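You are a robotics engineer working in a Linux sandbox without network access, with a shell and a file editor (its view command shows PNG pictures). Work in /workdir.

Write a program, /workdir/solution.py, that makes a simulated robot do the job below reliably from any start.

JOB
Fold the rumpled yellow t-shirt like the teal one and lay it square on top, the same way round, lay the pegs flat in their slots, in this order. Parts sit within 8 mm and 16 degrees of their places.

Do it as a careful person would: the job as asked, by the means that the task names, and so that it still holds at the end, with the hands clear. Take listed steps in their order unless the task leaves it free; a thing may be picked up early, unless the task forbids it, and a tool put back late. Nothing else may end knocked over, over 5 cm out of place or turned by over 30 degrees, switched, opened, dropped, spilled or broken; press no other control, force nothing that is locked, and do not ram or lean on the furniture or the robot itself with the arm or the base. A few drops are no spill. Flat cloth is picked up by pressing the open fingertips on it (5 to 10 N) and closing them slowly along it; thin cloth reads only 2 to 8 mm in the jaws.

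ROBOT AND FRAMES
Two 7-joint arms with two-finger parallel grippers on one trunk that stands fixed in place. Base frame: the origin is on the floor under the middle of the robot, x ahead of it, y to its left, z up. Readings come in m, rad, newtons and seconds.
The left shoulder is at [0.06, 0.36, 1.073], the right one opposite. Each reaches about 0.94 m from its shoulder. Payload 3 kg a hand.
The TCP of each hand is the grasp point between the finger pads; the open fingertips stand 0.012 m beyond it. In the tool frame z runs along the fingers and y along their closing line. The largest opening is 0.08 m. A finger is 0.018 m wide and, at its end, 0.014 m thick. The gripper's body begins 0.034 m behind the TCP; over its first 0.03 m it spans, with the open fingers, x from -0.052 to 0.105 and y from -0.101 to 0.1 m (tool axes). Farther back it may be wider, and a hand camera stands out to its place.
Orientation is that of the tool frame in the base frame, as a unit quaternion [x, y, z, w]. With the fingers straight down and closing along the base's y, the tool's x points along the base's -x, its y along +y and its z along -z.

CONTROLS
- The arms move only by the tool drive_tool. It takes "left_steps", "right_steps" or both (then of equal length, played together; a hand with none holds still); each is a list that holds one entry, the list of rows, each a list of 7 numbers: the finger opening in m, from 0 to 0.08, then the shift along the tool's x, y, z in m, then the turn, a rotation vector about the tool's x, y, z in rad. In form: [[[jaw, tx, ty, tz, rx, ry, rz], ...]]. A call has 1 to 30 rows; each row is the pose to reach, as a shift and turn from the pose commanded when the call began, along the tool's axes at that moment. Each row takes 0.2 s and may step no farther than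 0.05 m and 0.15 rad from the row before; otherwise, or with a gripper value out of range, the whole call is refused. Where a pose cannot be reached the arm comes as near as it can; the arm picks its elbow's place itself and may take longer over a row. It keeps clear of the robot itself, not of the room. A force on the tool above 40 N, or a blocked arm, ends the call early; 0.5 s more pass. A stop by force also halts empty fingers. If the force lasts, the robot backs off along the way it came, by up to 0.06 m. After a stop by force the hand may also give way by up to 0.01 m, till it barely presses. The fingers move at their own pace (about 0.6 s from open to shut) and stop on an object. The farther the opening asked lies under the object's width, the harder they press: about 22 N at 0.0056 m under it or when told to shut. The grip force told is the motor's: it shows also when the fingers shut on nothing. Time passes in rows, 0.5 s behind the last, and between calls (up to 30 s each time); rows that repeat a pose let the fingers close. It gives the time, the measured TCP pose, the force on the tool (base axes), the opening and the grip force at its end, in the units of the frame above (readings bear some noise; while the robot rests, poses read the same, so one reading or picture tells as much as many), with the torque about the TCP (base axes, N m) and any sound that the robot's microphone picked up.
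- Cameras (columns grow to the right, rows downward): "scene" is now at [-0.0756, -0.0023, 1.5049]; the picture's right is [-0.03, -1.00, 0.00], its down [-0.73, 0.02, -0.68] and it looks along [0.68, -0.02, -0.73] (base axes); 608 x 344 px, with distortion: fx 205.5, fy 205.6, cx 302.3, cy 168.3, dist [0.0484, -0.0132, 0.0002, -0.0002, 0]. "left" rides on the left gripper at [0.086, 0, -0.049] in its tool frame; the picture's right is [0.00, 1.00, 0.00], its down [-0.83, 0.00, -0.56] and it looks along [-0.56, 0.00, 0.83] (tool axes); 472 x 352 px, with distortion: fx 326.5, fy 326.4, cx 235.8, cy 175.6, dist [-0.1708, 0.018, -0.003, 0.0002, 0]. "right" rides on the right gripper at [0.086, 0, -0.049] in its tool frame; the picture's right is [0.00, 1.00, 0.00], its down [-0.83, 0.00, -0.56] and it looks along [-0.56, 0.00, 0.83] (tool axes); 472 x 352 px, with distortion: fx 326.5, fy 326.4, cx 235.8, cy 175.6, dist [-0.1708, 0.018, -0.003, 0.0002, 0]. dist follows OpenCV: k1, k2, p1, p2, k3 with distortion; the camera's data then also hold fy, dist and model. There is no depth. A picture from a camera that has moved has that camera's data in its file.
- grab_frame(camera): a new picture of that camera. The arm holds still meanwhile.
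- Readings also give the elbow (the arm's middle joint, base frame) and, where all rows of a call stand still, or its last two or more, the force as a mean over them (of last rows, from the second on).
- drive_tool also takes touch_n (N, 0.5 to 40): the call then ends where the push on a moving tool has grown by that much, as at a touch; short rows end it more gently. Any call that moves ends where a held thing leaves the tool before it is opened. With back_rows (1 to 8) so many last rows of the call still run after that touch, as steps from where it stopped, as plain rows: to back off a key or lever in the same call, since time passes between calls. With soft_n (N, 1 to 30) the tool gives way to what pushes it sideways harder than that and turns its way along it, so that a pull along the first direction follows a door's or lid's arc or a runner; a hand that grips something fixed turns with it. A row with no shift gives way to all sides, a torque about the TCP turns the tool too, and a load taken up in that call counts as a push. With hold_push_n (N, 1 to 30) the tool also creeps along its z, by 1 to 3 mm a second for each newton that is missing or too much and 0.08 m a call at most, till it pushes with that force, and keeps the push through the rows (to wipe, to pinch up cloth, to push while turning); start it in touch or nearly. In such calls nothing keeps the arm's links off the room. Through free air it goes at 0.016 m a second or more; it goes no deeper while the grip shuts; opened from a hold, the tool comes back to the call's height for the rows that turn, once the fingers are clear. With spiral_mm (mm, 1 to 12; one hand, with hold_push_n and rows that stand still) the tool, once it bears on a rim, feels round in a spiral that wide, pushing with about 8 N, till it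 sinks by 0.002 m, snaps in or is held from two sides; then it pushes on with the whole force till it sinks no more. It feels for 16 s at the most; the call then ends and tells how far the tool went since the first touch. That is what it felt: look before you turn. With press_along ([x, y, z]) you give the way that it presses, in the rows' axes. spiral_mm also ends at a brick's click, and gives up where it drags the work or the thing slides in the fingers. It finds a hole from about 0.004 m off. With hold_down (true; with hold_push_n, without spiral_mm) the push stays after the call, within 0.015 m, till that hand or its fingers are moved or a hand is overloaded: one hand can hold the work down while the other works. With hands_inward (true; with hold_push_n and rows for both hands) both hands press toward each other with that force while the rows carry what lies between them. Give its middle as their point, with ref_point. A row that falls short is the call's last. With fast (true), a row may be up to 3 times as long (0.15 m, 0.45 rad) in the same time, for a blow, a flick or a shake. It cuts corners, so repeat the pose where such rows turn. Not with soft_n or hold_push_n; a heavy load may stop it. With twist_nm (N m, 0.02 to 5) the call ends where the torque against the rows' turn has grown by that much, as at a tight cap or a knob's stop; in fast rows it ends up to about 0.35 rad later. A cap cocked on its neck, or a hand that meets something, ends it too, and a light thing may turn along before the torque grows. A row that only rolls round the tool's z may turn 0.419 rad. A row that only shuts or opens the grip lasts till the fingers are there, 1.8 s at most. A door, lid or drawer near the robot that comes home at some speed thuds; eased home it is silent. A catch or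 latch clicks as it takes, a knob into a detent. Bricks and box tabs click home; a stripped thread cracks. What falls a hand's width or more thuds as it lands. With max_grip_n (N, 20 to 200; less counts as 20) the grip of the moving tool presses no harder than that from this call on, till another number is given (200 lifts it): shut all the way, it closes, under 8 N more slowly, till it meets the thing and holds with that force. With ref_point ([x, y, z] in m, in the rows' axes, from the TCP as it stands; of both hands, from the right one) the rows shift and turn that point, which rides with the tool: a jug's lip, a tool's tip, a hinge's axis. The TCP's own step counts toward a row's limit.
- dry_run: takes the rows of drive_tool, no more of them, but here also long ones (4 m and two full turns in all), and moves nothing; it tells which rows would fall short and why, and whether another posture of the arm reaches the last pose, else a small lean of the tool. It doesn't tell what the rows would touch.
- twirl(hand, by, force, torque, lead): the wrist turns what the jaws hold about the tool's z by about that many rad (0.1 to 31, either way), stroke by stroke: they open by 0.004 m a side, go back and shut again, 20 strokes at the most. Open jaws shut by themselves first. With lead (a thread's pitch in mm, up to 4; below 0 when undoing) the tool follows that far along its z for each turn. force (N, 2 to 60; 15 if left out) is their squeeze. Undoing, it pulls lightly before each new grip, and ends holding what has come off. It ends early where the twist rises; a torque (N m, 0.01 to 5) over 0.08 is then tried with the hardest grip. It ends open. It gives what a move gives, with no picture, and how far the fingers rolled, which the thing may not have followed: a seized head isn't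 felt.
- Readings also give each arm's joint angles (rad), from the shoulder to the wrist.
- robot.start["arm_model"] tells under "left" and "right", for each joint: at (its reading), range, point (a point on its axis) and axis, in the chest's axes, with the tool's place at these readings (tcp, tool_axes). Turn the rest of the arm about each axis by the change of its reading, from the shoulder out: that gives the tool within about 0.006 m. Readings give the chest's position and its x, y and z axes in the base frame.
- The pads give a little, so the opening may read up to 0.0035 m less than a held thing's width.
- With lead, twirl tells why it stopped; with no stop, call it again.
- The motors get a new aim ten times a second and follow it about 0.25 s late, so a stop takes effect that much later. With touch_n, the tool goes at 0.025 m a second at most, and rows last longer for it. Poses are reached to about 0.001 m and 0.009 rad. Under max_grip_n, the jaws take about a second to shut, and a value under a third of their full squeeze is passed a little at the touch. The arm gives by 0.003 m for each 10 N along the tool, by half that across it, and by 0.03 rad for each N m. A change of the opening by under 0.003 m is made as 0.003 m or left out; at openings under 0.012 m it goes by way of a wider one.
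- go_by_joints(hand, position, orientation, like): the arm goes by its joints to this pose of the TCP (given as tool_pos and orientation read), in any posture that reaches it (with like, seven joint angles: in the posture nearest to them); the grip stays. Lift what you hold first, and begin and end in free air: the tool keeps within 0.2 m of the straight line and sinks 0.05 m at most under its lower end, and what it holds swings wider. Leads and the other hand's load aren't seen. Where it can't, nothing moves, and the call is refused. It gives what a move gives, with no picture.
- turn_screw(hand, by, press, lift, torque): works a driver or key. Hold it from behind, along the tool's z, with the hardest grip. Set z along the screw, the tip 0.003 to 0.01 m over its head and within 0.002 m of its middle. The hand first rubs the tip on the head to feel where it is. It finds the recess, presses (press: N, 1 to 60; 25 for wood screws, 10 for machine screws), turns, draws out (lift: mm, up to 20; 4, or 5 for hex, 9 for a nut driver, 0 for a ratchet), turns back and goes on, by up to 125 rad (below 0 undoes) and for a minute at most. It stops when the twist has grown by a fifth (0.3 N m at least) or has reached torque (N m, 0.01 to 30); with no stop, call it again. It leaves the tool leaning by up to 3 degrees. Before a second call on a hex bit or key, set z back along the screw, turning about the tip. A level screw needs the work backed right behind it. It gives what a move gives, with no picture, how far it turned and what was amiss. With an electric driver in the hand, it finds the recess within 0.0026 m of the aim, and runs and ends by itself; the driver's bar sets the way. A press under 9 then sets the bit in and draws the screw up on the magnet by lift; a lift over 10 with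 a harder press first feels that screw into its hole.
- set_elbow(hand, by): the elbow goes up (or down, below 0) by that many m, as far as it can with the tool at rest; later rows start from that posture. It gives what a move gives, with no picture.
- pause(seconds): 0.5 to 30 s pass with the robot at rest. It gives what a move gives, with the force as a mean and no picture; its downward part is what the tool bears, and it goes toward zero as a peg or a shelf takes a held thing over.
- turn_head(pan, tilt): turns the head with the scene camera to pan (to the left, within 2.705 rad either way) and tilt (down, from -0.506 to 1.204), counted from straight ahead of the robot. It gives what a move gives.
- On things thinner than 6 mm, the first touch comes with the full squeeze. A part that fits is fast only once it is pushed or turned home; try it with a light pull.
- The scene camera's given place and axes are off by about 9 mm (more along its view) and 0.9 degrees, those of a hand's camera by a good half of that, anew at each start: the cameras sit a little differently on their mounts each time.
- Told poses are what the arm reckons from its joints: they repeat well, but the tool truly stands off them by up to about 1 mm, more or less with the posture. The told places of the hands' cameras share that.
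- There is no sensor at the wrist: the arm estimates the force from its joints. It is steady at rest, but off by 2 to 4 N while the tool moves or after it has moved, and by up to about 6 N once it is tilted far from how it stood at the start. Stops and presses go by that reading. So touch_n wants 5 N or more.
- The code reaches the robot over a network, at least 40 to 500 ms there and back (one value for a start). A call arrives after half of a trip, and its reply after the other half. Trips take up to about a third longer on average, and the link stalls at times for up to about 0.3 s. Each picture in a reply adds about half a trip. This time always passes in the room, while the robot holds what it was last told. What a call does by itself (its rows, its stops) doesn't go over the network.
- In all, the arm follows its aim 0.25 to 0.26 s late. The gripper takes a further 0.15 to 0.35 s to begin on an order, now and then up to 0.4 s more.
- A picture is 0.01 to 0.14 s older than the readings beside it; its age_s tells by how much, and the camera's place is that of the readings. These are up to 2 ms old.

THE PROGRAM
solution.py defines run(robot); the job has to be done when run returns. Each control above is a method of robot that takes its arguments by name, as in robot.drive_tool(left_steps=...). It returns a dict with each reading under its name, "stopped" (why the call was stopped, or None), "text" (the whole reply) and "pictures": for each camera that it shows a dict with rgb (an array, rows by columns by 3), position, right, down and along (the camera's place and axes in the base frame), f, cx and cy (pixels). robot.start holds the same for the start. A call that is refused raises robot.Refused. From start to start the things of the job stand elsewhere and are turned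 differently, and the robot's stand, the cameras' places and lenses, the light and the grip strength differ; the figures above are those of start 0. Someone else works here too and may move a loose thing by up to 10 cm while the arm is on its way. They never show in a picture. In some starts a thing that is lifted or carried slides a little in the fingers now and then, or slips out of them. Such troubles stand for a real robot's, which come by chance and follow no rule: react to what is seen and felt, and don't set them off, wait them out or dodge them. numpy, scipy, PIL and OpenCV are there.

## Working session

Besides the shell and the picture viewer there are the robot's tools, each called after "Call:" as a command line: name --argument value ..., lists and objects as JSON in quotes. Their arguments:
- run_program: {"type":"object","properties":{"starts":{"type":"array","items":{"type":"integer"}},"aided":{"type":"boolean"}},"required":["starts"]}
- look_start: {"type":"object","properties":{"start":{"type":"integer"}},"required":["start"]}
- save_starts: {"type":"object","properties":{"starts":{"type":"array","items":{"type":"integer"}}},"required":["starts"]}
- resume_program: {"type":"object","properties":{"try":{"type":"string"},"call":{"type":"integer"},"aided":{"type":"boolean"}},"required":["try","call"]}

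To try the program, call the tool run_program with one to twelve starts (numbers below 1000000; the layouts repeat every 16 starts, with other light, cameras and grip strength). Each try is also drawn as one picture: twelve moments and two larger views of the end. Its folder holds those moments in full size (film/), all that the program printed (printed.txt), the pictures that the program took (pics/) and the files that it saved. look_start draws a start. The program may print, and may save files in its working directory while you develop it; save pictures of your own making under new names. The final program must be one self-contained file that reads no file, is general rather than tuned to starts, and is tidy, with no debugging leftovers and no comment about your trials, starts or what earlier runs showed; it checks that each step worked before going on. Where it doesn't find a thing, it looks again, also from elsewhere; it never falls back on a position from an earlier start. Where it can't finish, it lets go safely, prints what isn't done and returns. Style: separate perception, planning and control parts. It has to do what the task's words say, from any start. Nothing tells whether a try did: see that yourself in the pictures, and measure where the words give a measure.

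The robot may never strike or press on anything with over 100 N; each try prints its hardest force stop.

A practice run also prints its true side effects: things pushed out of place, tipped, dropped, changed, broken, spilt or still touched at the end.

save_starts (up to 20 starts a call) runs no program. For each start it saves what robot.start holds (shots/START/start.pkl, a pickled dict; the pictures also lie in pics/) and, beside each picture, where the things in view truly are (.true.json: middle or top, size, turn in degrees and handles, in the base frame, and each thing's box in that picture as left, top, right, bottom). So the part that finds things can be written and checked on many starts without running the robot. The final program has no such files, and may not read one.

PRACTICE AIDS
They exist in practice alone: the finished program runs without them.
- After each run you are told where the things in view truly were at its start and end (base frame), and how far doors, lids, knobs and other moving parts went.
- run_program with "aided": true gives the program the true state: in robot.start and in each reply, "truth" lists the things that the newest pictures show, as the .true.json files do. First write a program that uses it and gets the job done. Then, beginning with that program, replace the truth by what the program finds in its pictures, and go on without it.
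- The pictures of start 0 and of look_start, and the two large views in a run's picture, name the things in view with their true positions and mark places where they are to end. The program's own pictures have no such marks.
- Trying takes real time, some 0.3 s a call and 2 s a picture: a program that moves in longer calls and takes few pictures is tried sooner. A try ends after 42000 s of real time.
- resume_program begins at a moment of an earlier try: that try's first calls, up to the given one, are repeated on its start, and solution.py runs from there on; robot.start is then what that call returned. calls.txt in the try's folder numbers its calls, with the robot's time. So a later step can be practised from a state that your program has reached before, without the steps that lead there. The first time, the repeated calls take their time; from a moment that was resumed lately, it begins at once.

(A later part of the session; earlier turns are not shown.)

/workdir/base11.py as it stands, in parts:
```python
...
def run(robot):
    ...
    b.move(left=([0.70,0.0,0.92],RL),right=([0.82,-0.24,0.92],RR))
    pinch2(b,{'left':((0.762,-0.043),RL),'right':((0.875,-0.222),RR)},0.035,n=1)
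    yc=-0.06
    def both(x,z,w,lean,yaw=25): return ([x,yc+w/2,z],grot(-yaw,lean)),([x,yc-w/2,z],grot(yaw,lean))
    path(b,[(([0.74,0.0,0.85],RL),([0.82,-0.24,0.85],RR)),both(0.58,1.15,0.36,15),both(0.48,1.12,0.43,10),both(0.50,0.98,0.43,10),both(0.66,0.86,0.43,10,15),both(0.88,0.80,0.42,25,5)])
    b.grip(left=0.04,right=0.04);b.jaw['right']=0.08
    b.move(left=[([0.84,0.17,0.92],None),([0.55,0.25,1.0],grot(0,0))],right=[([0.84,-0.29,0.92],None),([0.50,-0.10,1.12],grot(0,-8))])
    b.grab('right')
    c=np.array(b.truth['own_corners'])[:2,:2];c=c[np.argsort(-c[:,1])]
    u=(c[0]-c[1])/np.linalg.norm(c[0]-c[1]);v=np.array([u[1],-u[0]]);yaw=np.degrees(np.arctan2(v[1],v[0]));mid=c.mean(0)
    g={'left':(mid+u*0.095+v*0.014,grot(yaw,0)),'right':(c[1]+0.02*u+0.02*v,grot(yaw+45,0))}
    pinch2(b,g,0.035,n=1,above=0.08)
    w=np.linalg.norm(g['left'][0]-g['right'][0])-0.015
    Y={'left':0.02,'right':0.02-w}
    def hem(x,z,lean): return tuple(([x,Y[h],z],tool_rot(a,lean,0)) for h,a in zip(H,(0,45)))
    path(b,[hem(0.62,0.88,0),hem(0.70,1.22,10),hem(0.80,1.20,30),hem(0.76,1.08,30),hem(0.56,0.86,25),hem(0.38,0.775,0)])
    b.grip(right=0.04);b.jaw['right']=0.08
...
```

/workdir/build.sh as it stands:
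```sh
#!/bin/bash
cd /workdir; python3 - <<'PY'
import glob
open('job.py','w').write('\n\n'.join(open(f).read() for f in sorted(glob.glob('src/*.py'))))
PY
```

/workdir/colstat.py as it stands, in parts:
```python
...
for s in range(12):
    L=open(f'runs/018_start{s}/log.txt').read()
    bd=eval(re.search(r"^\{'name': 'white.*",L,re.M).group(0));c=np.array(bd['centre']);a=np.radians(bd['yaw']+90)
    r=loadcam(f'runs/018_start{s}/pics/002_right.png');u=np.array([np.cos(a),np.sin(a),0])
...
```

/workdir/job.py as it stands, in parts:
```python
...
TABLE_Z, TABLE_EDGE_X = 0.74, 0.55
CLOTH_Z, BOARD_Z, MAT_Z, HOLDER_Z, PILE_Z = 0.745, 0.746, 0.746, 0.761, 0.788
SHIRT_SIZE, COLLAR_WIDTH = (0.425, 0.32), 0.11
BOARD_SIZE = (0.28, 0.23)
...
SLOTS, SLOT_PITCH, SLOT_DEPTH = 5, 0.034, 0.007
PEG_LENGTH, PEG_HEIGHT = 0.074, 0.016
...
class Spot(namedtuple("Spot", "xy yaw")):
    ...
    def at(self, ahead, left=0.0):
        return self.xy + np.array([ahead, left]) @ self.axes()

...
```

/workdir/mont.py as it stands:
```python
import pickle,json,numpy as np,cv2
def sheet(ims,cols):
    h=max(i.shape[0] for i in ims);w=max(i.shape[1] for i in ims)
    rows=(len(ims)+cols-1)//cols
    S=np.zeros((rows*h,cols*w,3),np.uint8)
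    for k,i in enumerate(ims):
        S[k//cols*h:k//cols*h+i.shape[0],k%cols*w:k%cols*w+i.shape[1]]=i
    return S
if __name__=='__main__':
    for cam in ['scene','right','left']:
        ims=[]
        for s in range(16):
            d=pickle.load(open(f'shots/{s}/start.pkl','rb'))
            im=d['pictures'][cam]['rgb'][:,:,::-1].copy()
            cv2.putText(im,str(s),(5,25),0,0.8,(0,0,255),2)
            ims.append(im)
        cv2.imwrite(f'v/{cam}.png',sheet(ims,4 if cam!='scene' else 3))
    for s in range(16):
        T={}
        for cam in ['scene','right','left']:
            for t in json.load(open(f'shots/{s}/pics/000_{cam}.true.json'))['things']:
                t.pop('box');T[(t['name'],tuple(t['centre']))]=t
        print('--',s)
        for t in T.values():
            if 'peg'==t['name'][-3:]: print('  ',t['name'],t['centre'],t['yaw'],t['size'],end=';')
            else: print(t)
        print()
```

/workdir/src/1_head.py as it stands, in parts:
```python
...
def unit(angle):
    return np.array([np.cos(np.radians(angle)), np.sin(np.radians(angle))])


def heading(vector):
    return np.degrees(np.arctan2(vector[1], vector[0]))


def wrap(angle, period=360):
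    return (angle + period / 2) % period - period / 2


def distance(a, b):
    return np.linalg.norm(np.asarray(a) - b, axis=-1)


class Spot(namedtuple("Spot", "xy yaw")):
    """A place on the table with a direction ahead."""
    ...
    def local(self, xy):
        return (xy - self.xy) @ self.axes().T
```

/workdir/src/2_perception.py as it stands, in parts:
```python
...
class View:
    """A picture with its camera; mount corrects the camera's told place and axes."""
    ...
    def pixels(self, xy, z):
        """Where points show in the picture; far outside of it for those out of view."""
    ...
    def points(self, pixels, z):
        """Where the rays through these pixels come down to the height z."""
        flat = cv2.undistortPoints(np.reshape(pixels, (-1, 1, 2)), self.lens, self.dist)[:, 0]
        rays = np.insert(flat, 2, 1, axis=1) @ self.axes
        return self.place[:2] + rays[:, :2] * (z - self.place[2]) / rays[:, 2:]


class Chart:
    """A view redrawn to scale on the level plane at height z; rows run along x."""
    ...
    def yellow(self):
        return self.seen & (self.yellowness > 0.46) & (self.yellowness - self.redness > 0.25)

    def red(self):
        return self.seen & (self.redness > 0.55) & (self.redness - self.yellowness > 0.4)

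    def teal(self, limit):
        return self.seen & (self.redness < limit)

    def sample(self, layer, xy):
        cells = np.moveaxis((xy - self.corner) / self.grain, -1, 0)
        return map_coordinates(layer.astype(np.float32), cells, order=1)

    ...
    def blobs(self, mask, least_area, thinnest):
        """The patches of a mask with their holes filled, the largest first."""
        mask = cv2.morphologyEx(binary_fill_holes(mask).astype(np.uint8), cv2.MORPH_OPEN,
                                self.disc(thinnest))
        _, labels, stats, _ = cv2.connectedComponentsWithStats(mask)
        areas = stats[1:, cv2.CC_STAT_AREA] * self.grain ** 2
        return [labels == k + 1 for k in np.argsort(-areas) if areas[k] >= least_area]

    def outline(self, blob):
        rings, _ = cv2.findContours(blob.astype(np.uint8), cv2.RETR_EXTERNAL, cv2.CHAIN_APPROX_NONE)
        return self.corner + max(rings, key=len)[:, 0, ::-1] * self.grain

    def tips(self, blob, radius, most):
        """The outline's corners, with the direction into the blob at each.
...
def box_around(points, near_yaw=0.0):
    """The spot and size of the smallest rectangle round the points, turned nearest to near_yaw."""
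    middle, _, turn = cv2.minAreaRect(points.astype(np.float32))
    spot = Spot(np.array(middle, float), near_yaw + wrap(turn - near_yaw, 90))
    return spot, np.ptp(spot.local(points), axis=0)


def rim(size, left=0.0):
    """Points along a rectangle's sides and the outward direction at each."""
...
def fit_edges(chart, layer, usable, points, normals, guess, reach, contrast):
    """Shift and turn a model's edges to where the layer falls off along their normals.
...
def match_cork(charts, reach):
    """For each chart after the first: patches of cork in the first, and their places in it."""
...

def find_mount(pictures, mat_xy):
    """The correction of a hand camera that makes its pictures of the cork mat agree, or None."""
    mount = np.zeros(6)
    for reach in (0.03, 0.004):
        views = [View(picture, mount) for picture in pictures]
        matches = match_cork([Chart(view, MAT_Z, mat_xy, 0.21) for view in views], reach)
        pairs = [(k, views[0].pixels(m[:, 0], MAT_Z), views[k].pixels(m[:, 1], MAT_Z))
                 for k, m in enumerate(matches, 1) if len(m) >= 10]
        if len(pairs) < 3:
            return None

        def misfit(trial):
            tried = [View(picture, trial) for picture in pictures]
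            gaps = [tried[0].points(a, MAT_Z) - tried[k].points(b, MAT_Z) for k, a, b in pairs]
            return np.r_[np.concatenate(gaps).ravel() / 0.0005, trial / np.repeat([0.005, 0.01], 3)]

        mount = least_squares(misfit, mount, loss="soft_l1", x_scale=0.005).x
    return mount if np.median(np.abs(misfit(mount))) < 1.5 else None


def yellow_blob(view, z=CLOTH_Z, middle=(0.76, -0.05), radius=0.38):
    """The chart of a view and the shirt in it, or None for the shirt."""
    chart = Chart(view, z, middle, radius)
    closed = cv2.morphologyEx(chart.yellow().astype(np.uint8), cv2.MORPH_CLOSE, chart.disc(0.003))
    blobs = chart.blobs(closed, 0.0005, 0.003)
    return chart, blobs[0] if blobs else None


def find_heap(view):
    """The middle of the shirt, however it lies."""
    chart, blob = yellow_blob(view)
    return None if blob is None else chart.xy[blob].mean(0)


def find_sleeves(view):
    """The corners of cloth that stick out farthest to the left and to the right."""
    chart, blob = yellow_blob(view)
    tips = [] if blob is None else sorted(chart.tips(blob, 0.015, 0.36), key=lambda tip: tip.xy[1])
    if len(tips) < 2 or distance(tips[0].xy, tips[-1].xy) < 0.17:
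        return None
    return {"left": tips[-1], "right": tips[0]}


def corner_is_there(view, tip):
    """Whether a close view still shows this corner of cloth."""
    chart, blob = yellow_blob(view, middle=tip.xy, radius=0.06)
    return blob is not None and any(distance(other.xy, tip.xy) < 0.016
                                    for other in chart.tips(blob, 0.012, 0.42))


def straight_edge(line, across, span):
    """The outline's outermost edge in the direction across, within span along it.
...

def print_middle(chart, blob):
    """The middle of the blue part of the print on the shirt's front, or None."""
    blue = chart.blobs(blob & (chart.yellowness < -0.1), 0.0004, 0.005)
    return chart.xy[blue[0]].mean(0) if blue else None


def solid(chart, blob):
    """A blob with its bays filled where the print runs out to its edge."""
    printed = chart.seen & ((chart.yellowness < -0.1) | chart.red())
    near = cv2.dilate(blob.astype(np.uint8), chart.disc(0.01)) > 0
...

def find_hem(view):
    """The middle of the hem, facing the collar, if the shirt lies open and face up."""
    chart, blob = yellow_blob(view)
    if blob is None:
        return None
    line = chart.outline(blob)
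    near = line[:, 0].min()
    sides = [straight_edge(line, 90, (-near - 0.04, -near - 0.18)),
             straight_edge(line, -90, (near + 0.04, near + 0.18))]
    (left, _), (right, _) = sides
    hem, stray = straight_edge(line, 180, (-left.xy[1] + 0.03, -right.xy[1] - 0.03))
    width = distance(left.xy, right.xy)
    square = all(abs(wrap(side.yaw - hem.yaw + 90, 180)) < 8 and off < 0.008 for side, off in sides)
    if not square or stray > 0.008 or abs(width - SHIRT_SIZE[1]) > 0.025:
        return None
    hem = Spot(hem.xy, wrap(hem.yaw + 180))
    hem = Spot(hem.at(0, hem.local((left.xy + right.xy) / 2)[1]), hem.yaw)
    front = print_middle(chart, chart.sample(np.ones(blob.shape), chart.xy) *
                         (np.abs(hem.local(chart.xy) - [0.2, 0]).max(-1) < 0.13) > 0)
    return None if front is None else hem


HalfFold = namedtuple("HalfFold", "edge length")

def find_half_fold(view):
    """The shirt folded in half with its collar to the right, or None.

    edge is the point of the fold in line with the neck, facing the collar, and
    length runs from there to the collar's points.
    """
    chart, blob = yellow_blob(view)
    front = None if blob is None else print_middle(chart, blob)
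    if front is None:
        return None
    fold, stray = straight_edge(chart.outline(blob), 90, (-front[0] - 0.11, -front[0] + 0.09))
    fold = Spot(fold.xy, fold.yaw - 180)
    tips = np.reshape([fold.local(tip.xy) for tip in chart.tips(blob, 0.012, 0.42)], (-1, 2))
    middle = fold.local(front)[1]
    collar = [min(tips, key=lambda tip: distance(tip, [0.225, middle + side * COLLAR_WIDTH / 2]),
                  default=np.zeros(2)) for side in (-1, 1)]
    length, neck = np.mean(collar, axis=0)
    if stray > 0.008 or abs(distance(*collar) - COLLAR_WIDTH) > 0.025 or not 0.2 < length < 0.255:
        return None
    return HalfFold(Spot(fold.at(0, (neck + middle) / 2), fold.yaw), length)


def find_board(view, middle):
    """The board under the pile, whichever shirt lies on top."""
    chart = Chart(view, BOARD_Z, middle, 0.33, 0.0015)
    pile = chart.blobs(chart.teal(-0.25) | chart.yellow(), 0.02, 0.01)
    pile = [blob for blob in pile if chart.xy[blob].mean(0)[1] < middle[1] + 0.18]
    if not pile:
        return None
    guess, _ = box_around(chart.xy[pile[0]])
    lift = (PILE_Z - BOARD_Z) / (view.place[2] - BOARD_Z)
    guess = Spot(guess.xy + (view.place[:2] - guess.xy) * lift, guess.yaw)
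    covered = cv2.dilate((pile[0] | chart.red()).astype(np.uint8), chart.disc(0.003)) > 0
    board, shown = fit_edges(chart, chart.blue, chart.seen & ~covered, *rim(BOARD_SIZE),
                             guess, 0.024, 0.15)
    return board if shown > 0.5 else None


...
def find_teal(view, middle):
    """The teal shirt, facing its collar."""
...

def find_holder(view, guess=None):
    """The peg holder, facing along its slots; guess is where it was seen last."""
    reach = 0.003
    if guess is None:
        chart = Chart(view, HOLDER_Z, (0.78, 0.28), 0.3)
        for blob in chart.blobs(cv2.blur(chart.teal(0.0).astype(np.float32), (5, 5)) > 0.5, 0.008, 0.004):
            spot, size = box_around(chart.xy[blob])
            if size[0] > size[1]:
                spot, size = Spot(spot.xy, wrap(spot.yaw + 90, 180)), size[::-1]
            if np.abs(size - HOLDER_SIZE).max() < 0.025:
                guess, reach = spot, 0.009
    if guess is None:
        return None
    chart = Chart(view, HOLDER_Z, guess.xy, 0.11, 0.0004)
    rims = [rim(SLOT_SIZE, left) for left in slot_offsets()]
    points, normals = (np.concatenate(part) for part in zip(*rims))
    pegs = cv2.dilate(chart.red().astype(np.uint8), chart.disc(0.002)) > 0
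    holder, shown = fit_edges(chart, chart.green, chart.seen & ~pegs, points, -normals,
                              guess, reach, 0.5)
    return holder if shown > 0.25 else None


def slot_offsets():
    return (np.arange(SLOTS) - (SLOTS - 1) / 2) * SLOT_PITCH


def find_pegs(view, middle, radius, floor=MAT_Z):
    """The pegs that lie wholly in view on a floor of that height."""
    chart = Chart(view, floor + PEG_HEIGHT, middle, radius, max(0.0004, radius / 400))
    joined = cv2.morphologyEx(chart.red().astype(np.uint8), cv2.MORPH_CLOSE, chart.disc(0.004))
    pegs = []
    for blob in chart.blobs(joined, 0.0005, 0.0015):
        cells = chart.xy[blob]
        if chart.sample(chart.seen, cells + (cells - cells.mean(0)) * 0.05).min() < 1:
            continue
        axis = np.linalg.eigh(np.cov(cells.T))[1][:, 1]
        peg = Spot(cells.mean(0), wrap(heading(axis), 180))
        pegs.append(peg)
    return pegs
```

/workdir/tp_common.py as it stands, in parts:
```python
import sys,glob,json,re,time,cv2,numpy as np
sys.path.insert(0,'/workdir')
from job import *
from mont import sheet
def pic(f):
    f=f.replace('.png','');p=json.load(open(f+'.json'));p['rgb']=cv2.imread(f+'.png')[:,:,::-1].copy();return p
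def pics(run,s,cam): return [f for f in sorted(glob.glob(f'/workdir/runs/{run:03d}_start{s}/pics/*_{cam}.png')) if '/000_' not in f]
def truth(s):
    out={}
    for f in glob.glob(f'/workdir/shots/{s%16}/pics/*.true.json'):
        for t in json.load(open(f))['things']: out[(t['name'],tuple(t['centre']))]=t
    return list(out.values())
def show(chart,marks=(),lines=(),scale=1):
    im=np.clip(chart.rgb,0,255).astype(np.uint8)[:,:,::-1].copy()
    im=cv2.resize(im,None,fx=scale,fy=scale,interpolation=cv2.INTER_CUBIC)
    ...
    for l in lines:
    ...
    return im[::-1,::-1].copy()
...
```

```bash
cd /workdir; python3 - <<'EOF'
import re
s=open('src/2_perception.py').read()
a=s.index('def find_mount');b=s.index('def yellow_blob')
s=s[:a]+'''def find_mount(pictures, mat_xy):
    """The correction of a hand camera that makes its pictures of the cork mat agree, or None.

    Each picture also gets a small correction of its own, for the error of the arm.
    """
    spread = np.repeat([[0.003, 0.0055]] + [[0.0004, 0.0006]] * len(pictures), 3, axis=1)

    def corrected(values):
        mount, *own = values.reshape(spread.shape) * spread
        return [View(picture, mount + extra) for picture, extra in zip(pictures, own)]

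    def misfit(values):
        views = corrected(values)
        gaps = [views[0].points(a, MAT_Z) - views[k].points(b, MAT_Z) for k, a, b in pairs]
        return np.r_[np.arcsinh(np.concatenate(gaps).ravel() / 0.0004), values]

    values = np.zeros(spread.size)
    for reach in (0.025, 0.004):
        told = corrected(values)
        matches = match_cork([Chart(view, MAT_Z, mat_xy, 0.21) for view in told], reach)
        pairs = [(k, told[0].pixels(m[:, 0], MAT_Z), told[k].pixels(m[:, 1], MAT_Z))
                 for k, m in enumerate(matches, 1) if len(m) >= 10]
        if len(pairs) < 2:
            return None
        values = least_squares(misfit, values, diff_step=1e-4, max_nfev=15).x
    return values[:6] * spread[0] if np.median(np.abs(misfit(values))) < 1 else None


'''+s[b:]
s=s.replace("least_squares(misfit, values, diff_step=1e-4, max_nfev=15)","least_squares(misfit, values, max_nfev=15)")
open('src/2_perception.py','w').write(s)
EOF
./build.sh; cat > tp_cal.py <<'EOF'
from tp_common import *
for s in (0,2,3):
  fs=pics(9,s,'left');T=truth(s);mat=[t for t in T if t['name'].startswith('cork')][0];ho=[t for t in T if t['name'].startswith('peg h')][0]
  for idx in ([0,1,2,3],[0,1,2,3,6,10],[0,1,3,14,18]):
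    t=time.time();m=find_mount([pic(fs[i]) for i in idx],mat['centre'][:2]);print(s,'mount',np.round(m[:3]*1000,1),np.round(np.degrees(m[3:]),2),round(time.time()-t,1),'s',end=' ')
    for f in fs[:6]:
        h=find_holder(View(pic(f),m));print(None if h is None else np.round(np.r_[(h.xy-ho['centre'][:2])*1000,h.yaw-ho['yaw']-90],1),end='')
    print()
EOF
python3 tp_cal.py
```

```text
0 mount [0.7 0.5 1.5] [ 0.11  0.02 -0.22] 0.6 s [1.7 1.1 0.1][1.5 0.7 0.2][ 1.8 -0.2  0.1][ 1.8  1.  -0.1][1.3 1.  0. ][1.2 0.4 0.2]
0 mount [1.  0.2 4.3] [ 0.12  0.06 -0.25] 0.9 s [0.4 1.1 0. ][0.3 0.5 0.1][ 0.4 -0.1  0. ][ 0.4  1.2 -0.1][0.  1.1 0. ][1.1 0.6 0.1]
0 mount [1.2 0.3 4.4] [ 0.12  0.09 -0.23] 0.8 s [0.6 1.1 0.1][0.3 0.6 0.2][ 0.6 -0.1  0.1][ 0.5  1.1 -0.1][0.2 1.1 0.1][1.2 0.7 0.1]
2 mount [1.1 2.7 0.3] [-0.12  0.18 -0.32] 0.5 s [ 0.7 -1.4 -0.2][-1.3 -1.   0. ][-1.9 -0.3  0.1][-1.5 -0.6  0. ][-2.6 -1.5 -0.1][-0.8 -1.1 -0.2]
2 mount [ 1.1  2.8 -2.8] [-0.09  0.14 -0.3 ] 1.0 s [ 2.2 -1.2 -0.3][-0.1 -0.7  0.1][-0.  -0.   0.1][ 0.  -0.6 -0.1][-0.9 -1.4 -0.1][-0.7 -0.9 -0.1]
2 mount [ 1.1  3.4 -3. ] [-0.16  0.14 -0.31] 0.9 s [ 2.4 -1.2 -0.3][ 0.1 -0.5  0.1][ 0.2 -0.1  0.1][ 0.2 -0.9 -0. ][-0.9 -1.3 -0. ][-0.4 -0.9 -0.1]
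3 mount [-0.4  3.2  1.5] [-0.28 -0.48 -0.14] 0.6 s [ 0.7 -0.  -0.2][ 0.8 -0.2 -0.2][-0.3  0.1 -0.3][ 0.9  0.1 -0.1][ 1.  -0.3 -0.2][-0.4  0.6 -0.3]
3 mount [-0.4  3.1  5.2] [-0.28 -0.5  -0.08] 1.0 s [-0.7  0.2 -0.1][-0.6  0.  -0.1][-1.7  0.2 -0. ][-0.5  0.3 -0.2][-0.4 -0.1 -0.2][-0.4  0.6 -0.1]
3 mount [-0.5  3.   4.2] [-0.27 -0.5  -0.06] 0.8 s [-0.4  0.2 -0.1][-0.2 -0.  -0.1][-1.3  0.4  0. ][-0.2  0.4 -0.1][-0.1 -0.1 -0.1][-0.5  0.5 -0.1]
```

```bash
cd /workdir; python3 - <<'EOF'
s=open('src/2_perception.py').read()
a=s.index('def print_middle');b=s.index('def find_hem')
s=s[:a]+'''def print_middle(chart, blob):
    """The middle of the blue part of the print on the shirt's front, or None."""
    hull = cv2.convexHull(cv2.findNonZero(blob.astype(np.uint8)))
    within = cv2.fillConvexPoly(np.zeros(blob.shape, np.uint8), hull, 1) > 0
    blue = chart.blobs(within & (chart.yellowness < -0.1), 0.0004, 0.005)
    return chart.xy[blue[0]].mean(0) if blue else None


'''+s[b:]
a=s.index('    hem = Spot(hem.xy, wrap(hem.yaw + 180))');b=s.index('HalfFold =')
s=s[:a]+'''    hem = Spot(hem.xy, wrap(hem.yaw + 180))
    return Spot(hem.at(0, hem.local((left.xy + right.xy) / 2)[1]), hem.yaw)


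'''+s[b:]
s=s.replace('''    if blob is None:
        return None
    line = chart.outline(blob)
    near =''','''    if blob is None or print_middle(chart, blob) is None:
        return None
    line = chart.outline(blob)
    near =''')
open('src/2_perception.py','w').write(s)
EOF
./build.sh; cat > tp_shirt.py <<'EOF'
from tp_common import *
mm=lambda v:np.round(np.array(v)*1000).astype(int)
for s in range(12):
    L=open(f'runs/018_start{s}/log.txt').read();l=pics(18,s,'left');r=pics(18,s,'right');t=time.time()
    Y=[eval(x) for x in re.findall(r"^\{'name': 'yellow.*",L,re.M)];bd=eval(re.search(r"^\{'name': 'white.*",L,re.M).group(0));R=[eval(x) for x in re.findall(r"^\[\('fold.*",L,re.M)]
    sl=find_sleeves(View(pic(l[0])));out=f"{s:2} sl "+' '.join(f"{mm(t.xy)}{t.yaw:.0f}" for t in sl.values())+f" {int(corner_is_there(View(pic(l[1])),sl['left']))}{int(corner_is_there(View(pic(r[1])),sl['right']))}"
    h=find_hem(View(pic(l[2])));c=np.array(Y[0]['own_corners'])[:2,:2]
    out+=f" hem {None if h is None else (mm(h.xy-c.mean(0)),round(float(h.yaw-heading(c[0]-c[1])+90),1))}"
    f=find_half_fold(View(pic(l[3])))
    out+=f" half {None if f is None else (mm(f.edge.local(np.array(Y[1]['neck'][:2]))),round(float(f.edge.yaw)),int(f.length*1000))}"
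    b=find_board(View(pic(r[0])),(0.75,-0.45));out+=f" bd {None if b is None else (mm(b.xy-bd['centre'][:2]),round(float(b.yaw-bd['yaw']-90),1))}"
    b=find_board(View(pic(l[4])),(0.72,-0.21));out+=f" {None if b is None else (mm(b.xy-R[0][2][1]),round(float(b.yaw-R[0][2][2]-90),1))}"
    b=find_board(View(pic(l[5])),(0.72,-0.21));out+=f" {None if b is None else (mm(b.xy-R[0][2][1]),round(float(b.yaw-R[0][2][2]-90),1))}"
    g=find_teal(View(pic(l[4])),(0.72,-0.21));out+=f" teal {mm(g.spot.xy-R[0][0][1])} {g.spot.yaw-R[0][0][2]-90:.1f} {mm(g.size)} {time.time()-t:.1f}s"
    print(out.replace('array',''))
EOF
python3 tp_shirt.py
```

```text
 0 sl [751 -27]-63 [ 949 -198]147 10 hem (([-6,  2]), -0.3) half (([226,  -7]), -88, 240) bd (([ 4, -1]), 0.7) (([ 2, -1]), 0.1) (([ 2, -4]), -0.5) teal [-2 -3] 2.6 [219 178] 1.1s
 1 sl [747 -35]-62 [ 939 -205]135 10 hem (([-7, -7]), -0.4) half (([224,   1]), -90, 240) bd (([-1, -3]), -0.1) (([-2, -8]), 0.2) (([-2, -8]), 0.5) teal [-6 -8] 1.1 [214 177] 1.0s
 2 sl [747 -29]-62 [ 937 -194]153 10 hem (([-8,  0]), -0.2) half (([224,   2]), -89, 234) bd (([-3,  1]), -0.6) (([-3,  0]), 0.1) (([-2,  0]), 0.2) teal [-7 -1] 1.8 [215 176] 1.0s
 3 sl [749 -30]-62 [ 946 -203]153 10 hem (([-6, -1]), -1.0) half None bd (([-8,  0]), 0.2) (([ 0, -4]), -0.5) (([ 0, -3]), -0.4) teal [-3 -5] 1.3 [222 183] 1.0s
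 4 sl [749 -37]-61 [ 943 -208]151 10 hem (([-3, -9]), -0.1) half (([220,  -4]), -89, 238) bd (([-1,  3]), 0.5) (([  2, -10]), 0.4) (([-57, -13]), -0.9) teal [-3 -9] 1.1 [216 179] 1.0s
 5 sl [755 -30]-64 [ 951 -203]149 10 hem (([ 0, -1]), -0.2) half (([224,  -6]), -89, 239) bd (([7, 3]), -0.1) (([ 6, -2]), 0.0) (([ 6, -2]), -0.1) teal [ 2 -3] 2.0 [222 181] 1.0s
 6 sl [742 -21]-61 [ 931 -185]159 11 hem (([-13,   9]), -0.8) half (([230,   5]), -87, 233) bd (([-10,   4]), -0.3) (([-10,   7]), 0.2) (([-10,   7]), -0.0) teal [-13   7] 1.1 [213 176] 1.0s
 7 sl [750 -26]-63 [ 942 -195]150 10 hem (([-8,  3]), -0.6) half (([233,  -3]), -89, 241) bd (([-7,  1]), -0.1) (([-4,  2]), -0.1) (([-4,  2]), -0.4) teal [-6  0] 2.1 [217 177] 1.0s
 8 sl [759 -25]-63 [ 957 -196]146 10 hem (([3, 5]), -0.3) half (([238, -10]), -89, 242) bd (([-5,  0]), -0.7) (([9, 4]), 0.4) None teal [5 3] 2.0 [221 179] 1.0s
 9 sl [741 -30]-60 [ 932 -196]153 10 hem (([-12,  -1]), -0.1) half (([224,   5]), -89, 236) bd (([ 6, -5]), -0.3) (([-9, -2]), 0.3) None teal [-14  -2] 0.4 [215 178] 1.0s
10 sl [751 -27]-63 [ 944 -197]139 10 hem (([-5,  2]), -0.8) half (([225,  -1]), -89, 235) bd (([-6, -1]), 0.6) (([-1,  0]), -0.3) (([-1,  1]), -0.3) teal [-5  1] 0.3 [214 177] 1.0s
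11 sl [754 -26]-61 [ 949 -196]145 10 hem (([-4,  6]), -0.7) half (([236,  -7]), -89, 244) bd (([-1,  0]), 1.2) (([2, 4]), 0.1) (([1, 4]), -0.1) teal [0 3] 2.1 [221 180] 1.0s
```

```bash
cd /workdir; cat > t1.py <<'EOF'
from tp_common import *
ims=[]
for s in (0,1,6):
    v=View(pic(pics(18,s,'left')[0]));c,b=yellow_blob(v,middle=(0.83,-0.13),radius=0.17)
    T=c.tips(b,0.015,0.44);ims.append(show(c,[t.xy for t in T],[c.outline(b)]))
    disc=c.disc(0.03).astype(np.float32);F=cv2.filter2D(b.astype(np.float32),-1,disc/disc.sum())
    print([(np.round(t.xy,3).tolist(),round(float(c.sample(F,t.xy[None])[0]),2)) for t in T])
v=View(pic(pics(18,3,'left')[3]));c,b=yellow_blob(v,middle=(0.7,0.04),radius=0.17);ims.append(show(c,[t.xy for t in c.tips(b,0.012,0.42)],[c.outline(b)]))
for s in (0,1,6,7):
    c,b=yellow_blob(View(pic(pics(18,s,'right')[1])),middle=(0.88,-0.22),radius=0.17);ims.append(show(c,[t.xy for t in c.tips(b,0.012,0.42)],[c.outline(b)]))
cv2.imwrite('v/a.png',sheet(ims,4))
EOF
python3 t1.py
```

```text
[([0.878, -0.074], 0.23), ([0.949, -0.198], 0.31), ([0.721, -0.075], 0.32), ([0.967, -0.177], 0.33), ([0.751, -0.027], 0.35), ([0.926, -0.082], 0.36), ([0.885, -0.249], 0.37), ([0.983, -0.143], 0.43), ([0.808, -0.227], 0.43), ([0.867, -0.048], 0.43), ([0.75, -0.161], 0.43), ([0.917, -0.227], 0.43), ([0.84, -0.09], 0.43), ([0.724, -0.132], 0.43)]
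[([0.871, -0.083], 0.21), ([0.718, -0.081], 0.31), ([0.939, -0.205], 0.33), ([0.747, -0.035], 0.34), ([0.916, -0.092], 0.35), ([0.876, -0.254], 0.37), ([0.954, -0.188], 0.4), ([0.973, -0.15], 0.42), ([0.745, -0.167], 0.43), ([0.801, -0.232], 0.43), ([0.861, -0.058], 0.43), ([0.905, -0.235], 0.44), ([0.719, -0.133], 0.44)]
[([0.864, -0.063], 0.22), ([0.931, -0.185], 0.24), ([0.714, -0.067], 0.32), ([0.94, -0.098], 0.33), ([0.742, -0.021], 0.34), ([0.908, -0.072], 0.36), ([0.87, -0.235], 0.36), ([0.9, -0.214], 0.43), ([0.798, -0.215], 0.43), ([0.739, -0.149], 0.43), ([0.716, -0.121], 0.43), ([0.845, -0.034], 0.43)]
```

View /workdir/v/a.png

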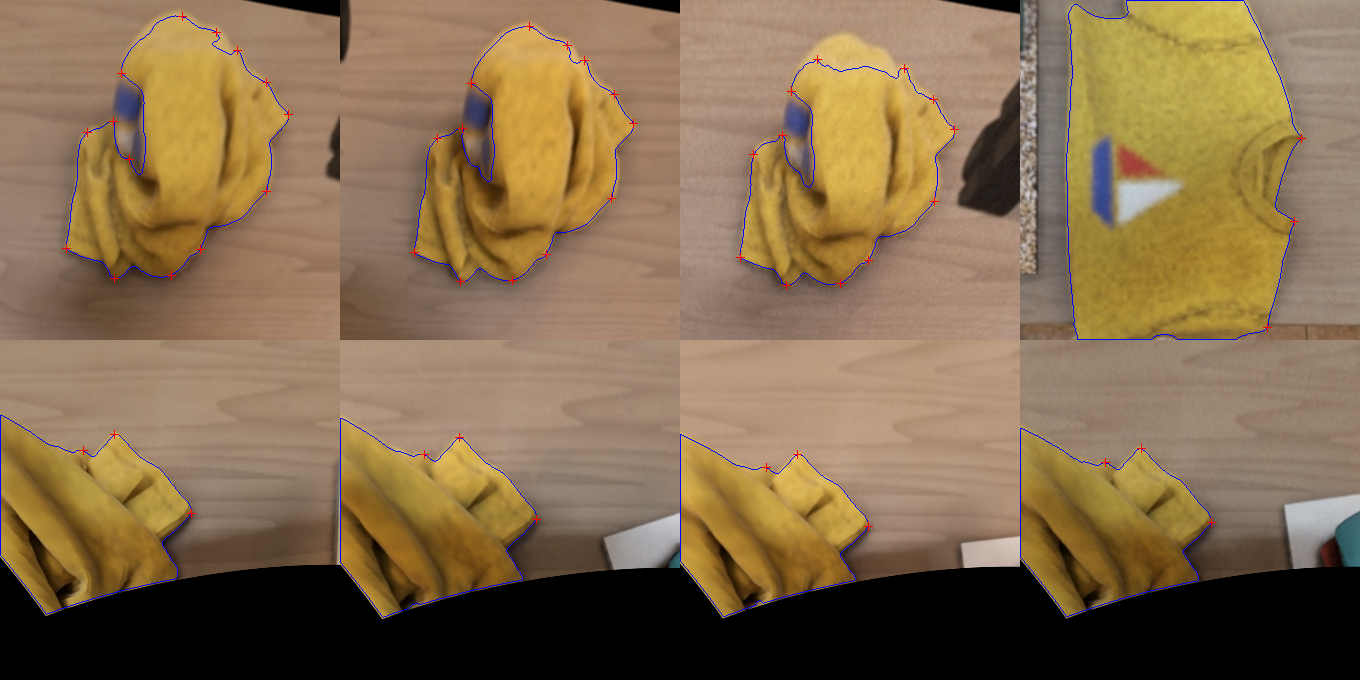

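```bash
cd /workdir
python3 - <<'EOF'
s=open('src/2_perception.py').read()
s=s.replace("""        return self.seen & (self.yellowness > 0.46) & (self.yellowness - self.redness > 0.25)""",
"""        tinted = (self.yellowness > 0.33) & (self.redness > -0.03)
        return self.seen & tinted & (self.yellowness - self.redness > 0.24)""")
s=s.replace("chart.tips(blob, 0.015, 0.36)","chart.tips(blob, 0.015, 0.41)")
s=s.replace("abs(distance(*collar) - COLLAR_WIDTH) > 0.025","abs(distance(*collar) - COLLAR_WIDTH) > 0.035")
a=s.index('def find_heap');b=s.index('def find_sleeves');s=s[:a]+s[b:]
a=s.index('def find_board');b=s.index('def find_holder')
s=s[:a]+'''def find_board(view, guess):
    """The board under the pile, whichever shirt lies on top; guess is a spot near it."""
    chart = Chart(view, BOARD_Z, guess.xy, 0.33, 0.0015)
    cloth = chart.teal(-0.25) | chart.yellow()
    guesses = [guess]
    for blob in chart.blobs(cloth, 0.02, 0.01):
        top, _ = box_around(chart.xy[blob])
        lift = (PILE_Z - BOARD_Z) / (view.place[2] - BOARD_Z)
        guesses.append(Spot(top.xy + (view.place[:2] - top.xy) * lift, top.yaw))
    covered = cv2.dilate((cloth | chart.red()).astype(np.uint8), chart.disc(0.003)) > 0
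    fits = [fit_edges(chart, chart.blue, chart.seen & ~covered, *rim(BOARD_SIZE), spot, 0.024, 0.15)
            for spot in guesses]
    board, shown = max(fits, key=lambda fit: fit[1])
    return board if shown > 0.6 else None


Garment = namedtuple("Garment", "spot size outline")


def folded_shirt(line):
    """A folded shirt from its outline; it faces the end that the neck is cut out of."""
    box, size = box_around(line)
    if size[0] < size[1]:
        box = Spot(box.xy, box.yaw + 90)
    along = box.xy @ unit(box.yaw)
    left, _ = straight_edge(line, box.yaw + 90, (-along - 0.07, -along + 0.07))
    right, _ = straight_edge(line, box.yaw - 90, (along - 0.07, along + 0.07))
    axis = Spot((left.xy + right.xy) / 2, (left.yaw + right.yaw) / 2)
    ahead, aside = axis.local(line).T
    neck = ahead[np.abs(aside) < 0.02]
    back_to_front = neck.size and ahead.max() - neck.max() < neck.min() - ahead.min()
    spot = Spot(axis.at((ahead.max() + ahead.min()) / 2), wrap(axis.yaw + 180 * back_to_front))
    return Garment(spot, np.array([np.ptp(ahead), distance(left.xy, right.xy)]), line)


def find_teal(view, middle):
    chart = Chart(view, PILE_Z - 0.01, middle, 0.25)
    blobs = chart.blobs(chart.teal(-0.15), 0.025, 0.004)
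    return folded_shirt(chart.outline(blobs[0])) if blobs else None


def find_folded_yellow(view, middle):
    """The yellow shirt on the pile, if its front shows."""
    chart, blob = yellow_blob(view, PILE_Z + 0.015, middle, 0.25)
    if blob is None or print_middle(chart, blob) is None:
        return None
    return folded_shirt(chart.outline(blob))


'''+s[b:]
a=s.index('def find_pegs')
s=s[:a]+'''Peg = namedtuple("Peg", "spot floor")


def find_pegs(view, middle, radius):
    """The pegs that lie wholly in view, each with the height of what it lies on."""
    chart = Chart(view, MAT_Z + PEG_HEIGHT / 2, middle, radius, max(0.0004, radius / 400))
    joined = cv2.morphologyEx(chart.red().astype(np.uint8), cv2.MORPH_CLOSE, chart.disc(0.004))
    grainy = np.abs(chart.blue - cv2.GaussianBlur(chart.blue, (0, 0), 0.003 / chart.grain))
    pegs = []
    for blob in chart.blobs(joined, 0.0005, 0.0015):
        near, far = (cv2.dilate(blob.astype(np.uint8), chart.disc(d)) > 0 for d in (0.012, 0.03))
        floor = MAT_Z if np.median(grainy[far & ~near]) > 0.025 else TABLE_Z
        axis = np.linalg.eigh(np.cov(chart.xy[blob].T))[1][:, 1]
        frame = Spot(chart.xy[blob].mean(0), wrap(heading(axis), 180))
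        pixels = view.pixels(chart.outline(blob), MAT_Z + PEG_HEIGHT / 2)
        foot, top = (frame.local(view.points(pixels, floor + z)) for z in (0, PEG_HEIGHT))
        low, high = np.maximum(foot.min(0), top.min(0)), np.minimum(foot.max(0), top.max(0))
        if abs(high[0] - low[0] - PEG_LENGTH) < 0.012 and high[1] - low[1] < 0.035:
            pegs.append(Peg(Spot(frame.at(*(low + high) / 2), frame.yaw), floor))
    return pegs


def find_held_peg(view, grasp, foot_z):
    """Where the middle of the peg in the jaws is, told by the end nearer to the camera."""
    chart = Chart(view, foot_z, grasp.at(-0.03), 0.035, 0.00025)
    ahead, left = np.moveaxis(grasp.local(chart.xy), -1, 0)
    window = (np.abs(left) < 0.014) & (ahead < -0.012)
    blobs = chart.blobs(chart.red() & window, 0.00002, 0.001)
    held = sum(blob for blob in blobs if ahead[blob].max() > -0.016)
    if not np.any(held):
        return None
    end = np.percentile(ahead[held > 0], 0.5)
    sides = np.percentile(left[(held > 0) & (ahead < end + 0.004)], [1, 99])
    wide_end = np.ptp(sides) > 0.016
    return grasp.at(end + PEG_LENGTH / 2, sides.mean() * wide_end)


def spring_height(views, slot_xy):
    """The height of the bright spring of the peg in a slot, from two views; None if none shows."""
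    z = HOLDER_Z - SLOT_DEPTH + PEG_HEIGHT
    dots = []
    for view in views:
        chart = Chart(view, z, slot_xy, 0.014, 0.0004)
        if chart.red().mean() < 0.1:
            return None
        white = cv2.GaussianBlur(chart.rgb.min(2), (0, 0), 0.001 / chart.grain)
        by_peg = cv2.dilate(chart.red().astype(np.uint8), chart.disc(0.006)) > 0
        peak = np.unravel_index((white * by_peg * (chart.redness > -0.03)).argmax(), white.shape)
        dot = (white > 0.75 * white[peak]) & (distance(chart.xy, chart.xy[peak]) < 0.005)
        dots.append(chart.xy[dot].mean(0))
    slants = [(dot - view.place[:2]) / (view.place[2] - z) for dot, view in zip(dots, views)]
    apart = slants[0] - slants[1]
    return z + (dots[0] - dots[1]) @ apart / (apart @ apart)
'''
open('src/2_perception.py','w').write(s)
EOF
./build.sh; sed -i 's/find_board(View(pic(r\[0\])),(0.75,-0.45))/find_board(View(pic(r[0])),Spot(np.array([0.75,-0.45]),0))/; s/find_board(View(pic(l\[\([45]\)\])),(0.72,-0.21))/find_board(View(pic(l[\1])),Spot(np.array(R[0][2][1]),5))/' tp_shirt.py; python3 tp_shirt.py | cut -c1-230
cat > tp_peg.py <<'EOF'
from tp_common import *
for s in (0,2,3):
    fs=pics(9,s,'left');T=truth(s);mat=[t for t in T if t['name'].startswith('cork')][0];ho=[t for t in T if t['name'].startswith('peg h')][0]
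    P=sorted({tuple(t['centre'][:2]):t for t in T if t['name']=='red peg'}.values(),key=lambda t:-t['centre'][1])
    m=find_mount([pic(fs[i]) for i in [0,1,2,3,6,10]],mat['centre'][:2]);V=[View(pic(f),m) for f in fs]
    def err(p): 
        t=min(P,key=lambda t:distance(p.spot.xy,t['centre'][:2]));return np.round(np.r_[(p.spot.xy-t['centre'][:2])*1000,wrap(p.spot.yaw-t['yaw'],180),p.floor*1000-746],1)
    print(s,'survey',*[err(p) for p in find_pegs(V[0],(0.76,0.28),0.3)])
    H=find_holder(V[5])
    for k in range(5):
        v=V[6+4*k];pg=min(find_pegs(v,P[k]['centre'][:2],0.06),key=lambda p:distance(p.spot.xy,P[k]['centre'][:2]))
        slot=Spot(np.array(ho['centre'][:2])+unit(ho['yaw'])*0.034*(k-2),ho['yaw']+90);v=V[8+4*k]
        h=find_holder(v,H);hp=find_held_peg(v,slot,0.7615+0.004)
        print('   ',err(pg),'holder',None if h is None else np.round(np.r_[(h.xy-H.xy)*1000,h.yaw-H.yaw],1),'held',np.round(slot.local(hp)*1000,1))
    print('   spring',[round(spring_height([V[-2],V[-1]],H.at(0,o)),4) for o in slot_offsets()],len(find_pegs(V[-1],(0.76,0.28),0.3)),find_holder(V[-1]).xy-H.xy)
EOF
python3 tp_peg.py
```

```text
 0 sl [750 -27]-60 [ 886 -249]99 11 hem (([-6,  2]), -0.3) half (([226,  -8]), -88, 240) bd (([ 5, -1]), 0.9) (([ 2, -1]), 0.1) (([ 2, -2]), 0.0) teal [-1 -2] 1.5 [220 176] 1.6s
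 1 sl [747 -35]-62 [ 870 -254]82 11 hem (([-7, -7]), -0.5) half (([224,   1]), -90, 240) bd (([-1, -3]), -0.1) (([-3, -8]), 0.3) (([-2, -8]), 0.4) teal [-4 -9] 1.8 [217 175] 1.5s
 2 sl [747 -28]-63 [ 872 -244]84 11 hem (([-8,  0]), -0.1) half (([224,   1]), -89, 235) bd (([-3,  1]), -0.6) (([-3,  0]), 0.2) (([-3,  0]), 0.2) teal [-6 -2] 1.6 [217 174] 1.6s
 3 sl [748 -29]-61 [ 882 -255]96 10 hem (([-6, -1]), -0.8) half (([209,  -6]), -90, 230) bd (([-8,  0]), 0.1) (([ 0, -4]), -0.5) (([ 0, -3]), -0.4) teal [-2 -6] 0.7 [223 180] 1.6s
 4 sl [749 -37]-61 [ 882 -257]97 10 hem (([-3, -9]), -0.2) half (([220,  -4]), -89, 239) bd (([-1,  3]), 0.5) (([  2, -10]), 0.3) (([ 2, -9]), 0.1) teal [ -1 -11] 1.7 [219 176] 1.6s
 5 sl [753 -30]-60 [ 888 -253]97 10 hem (([ 0, -1]), -0.2) half (([225,  -7]), -89, 240) bd (([7, 3]), -0.1) (([ 6, -2]), -0.1) (([ 6, -2]), 0.0) teal [ 3 -4] 1.4 [223 178] 1.5s
 6 sl [742 -21]-60 [ 871 -235]98 11 hem (([-13,   9]), -0.9) half (([230,   5]), -87, 233) bd (([-10,   4]), -0.3) (([-10,   7]), 0.2) (([-10,   7]), 0.2) teal [-12   5] 1.5 [215 173] 1.6s
 7 sl [750 -26]-63 [ 878 -246]95 11 hem (([-8,  3]), -0.7) half (([233,  -3]), -89, 241) bd (([-7,  1]), -0.1) (([-4,  2]), -0.1) (([-4,  2]), -0.4) teal [-6  0] 1.4 [218 176] 1.5s
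 8 sl [758 -25]-61 [ 891 -247]94 10 hem (([3, 5]), -0.3) half (([238, -11]), -88, 243) bd (([-5,  0]), -0.7) (([9, 4]), 0.3) (([9, 5]), 0.3) teal [6 2] 1.7 [222 177] 1.7s
 9 sl [741 -29]-61 [ 871 -246]98 11 hem (([-12,  -1]), -0.1) half (([224,   4]), -89, 237) bd (([ 6, -5]), -0.3) (([-9, -2]), 0.3) (([-9, -2]), 0.3) teal [-12  -4] 1.6 [218 174] 1.5s
10 sl [750 -27]-60 [ 873 -246]79 11 hem (([-5,  2]), -0.8) half (([226,  -1]), -89, 235) bd (([-6, -2]), 0.5) (([-1,  0]), -0.3) (([-1,  1]), -0.4) teal [-3 -1] 1.2 [217 174] 1.5s
11 sl [754 -25]-62 [ 886 -247]99 10 hem (([-5,  6]), -0.7) half (([238,  -7]), -89, 245) bd (([-1,  0]), 1.2) (([2, 4]), 0.2) (([1, 4]), 0.0) teal [1 2] 1.6 [223 178] 1.5s
0 survey [ 1.   1.4 -0.1  0. ] [1.5 0.8 0.8 0. ] [ 2.2  1.1 -0.2  0. ] [ 1.8  0.4 -0.1  0. ] [2.2 0.7 0.2 0. ]
    [1.8 0.  0.2 0. ] holder [ 0.5 -0.6  0.3] held [ 1.5 -0. ]
    [ 1.5 -0.4 -0.2  0. ] holder [-0.1  2.2 -0.2] held [5.1 0.3]
    [ 1.2  0.  -0.4  0. ] holder [-0.2  1.6  0.1] held [3.  0.8]
    [ 1.5 -0.3 -0.2  0. ] holder [-0.5  2.2  0. ] held [2.2 0. ]
    [1.4 0.3 0.2 0. ] holder [-0.7  2.   0.1] held [1.3 0. ]
   spring [np.float64(0.7256), np.float64(0.7707), np.float64(0.7238), np.float64(0.7652), np.float64(0.7691)] 5 [-0.001  0.003]
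2 survey [ 2.4 -0.3 -0.1  0. ] [ 2. -1.  1.  0.] [ 2.4 -0.7 -0.9  0. ] [ 3.1 -0.8 -1.3  0. ] [2.9 2.7 7.9 0. ]
    [-0.5 -1.   0.3  0. ] holder [-0.5  0.9  0.1] held [0.8 0. ]
    [ 0.2 -0.9  0.   0. ] holder [-0.8  0.3 -0.1] held [ 2.5 -1.5]
    [-0.8 -1.  -0.3  0. ] holder [-0.3  0.1  0.4] held [1.2 0.4]
    [-1.4 -0.4  0.   0. ] holder [-0.8  0.   0.2] held [2.5 0. ]
    [-0.5 -1.2 -0.   0. ] holder [-1.5 -0.8 -0.1] held [4.5 0. ]
   spring [np.float64(0.7704), np.float64(0.766), np.float64(0.7825), np.float64(0.7742), np.float64(0.7723)] 5 [ 0.0006 -0.0005]
3 survey [ 0.3  1.  -0.8  0. ] [-0.  -0.1  0.9  0. ] [ 1.2  0.6 -0.9  0. ] [ 1.4  0.8 -0.2  0. ] [ 0.2  1.2 -1.   0. ]
    [0.1 0.1 0.2 0. ] holder [-0.2  0.9  0.1] held [1.5 0. ]
    [ 0.1  0.6 -0.6  0. ] holder [-0.5  0.7  0.2] held [1.5 0.5]
    [-0.2  0.6 -0.2  0. ] holder [-0.5 -0.5  0.5] held [0.2 1.2]
    [-0.3  0.8 -0.1  0. ] holder [-0.1  0.3  0.1] held [-0.5 -0. ]
    [-0.4  0.6 -0.   0. ] holder [-0.7 -0.4 -0. ] held [2.5 0. ]
   spring [np.float64(0.7668), np.float64(0.7633), np.float64(0.7574), np.float64(0.7711), np.float64(0.7711)] 5 [-0.0002 -0.0001]
```

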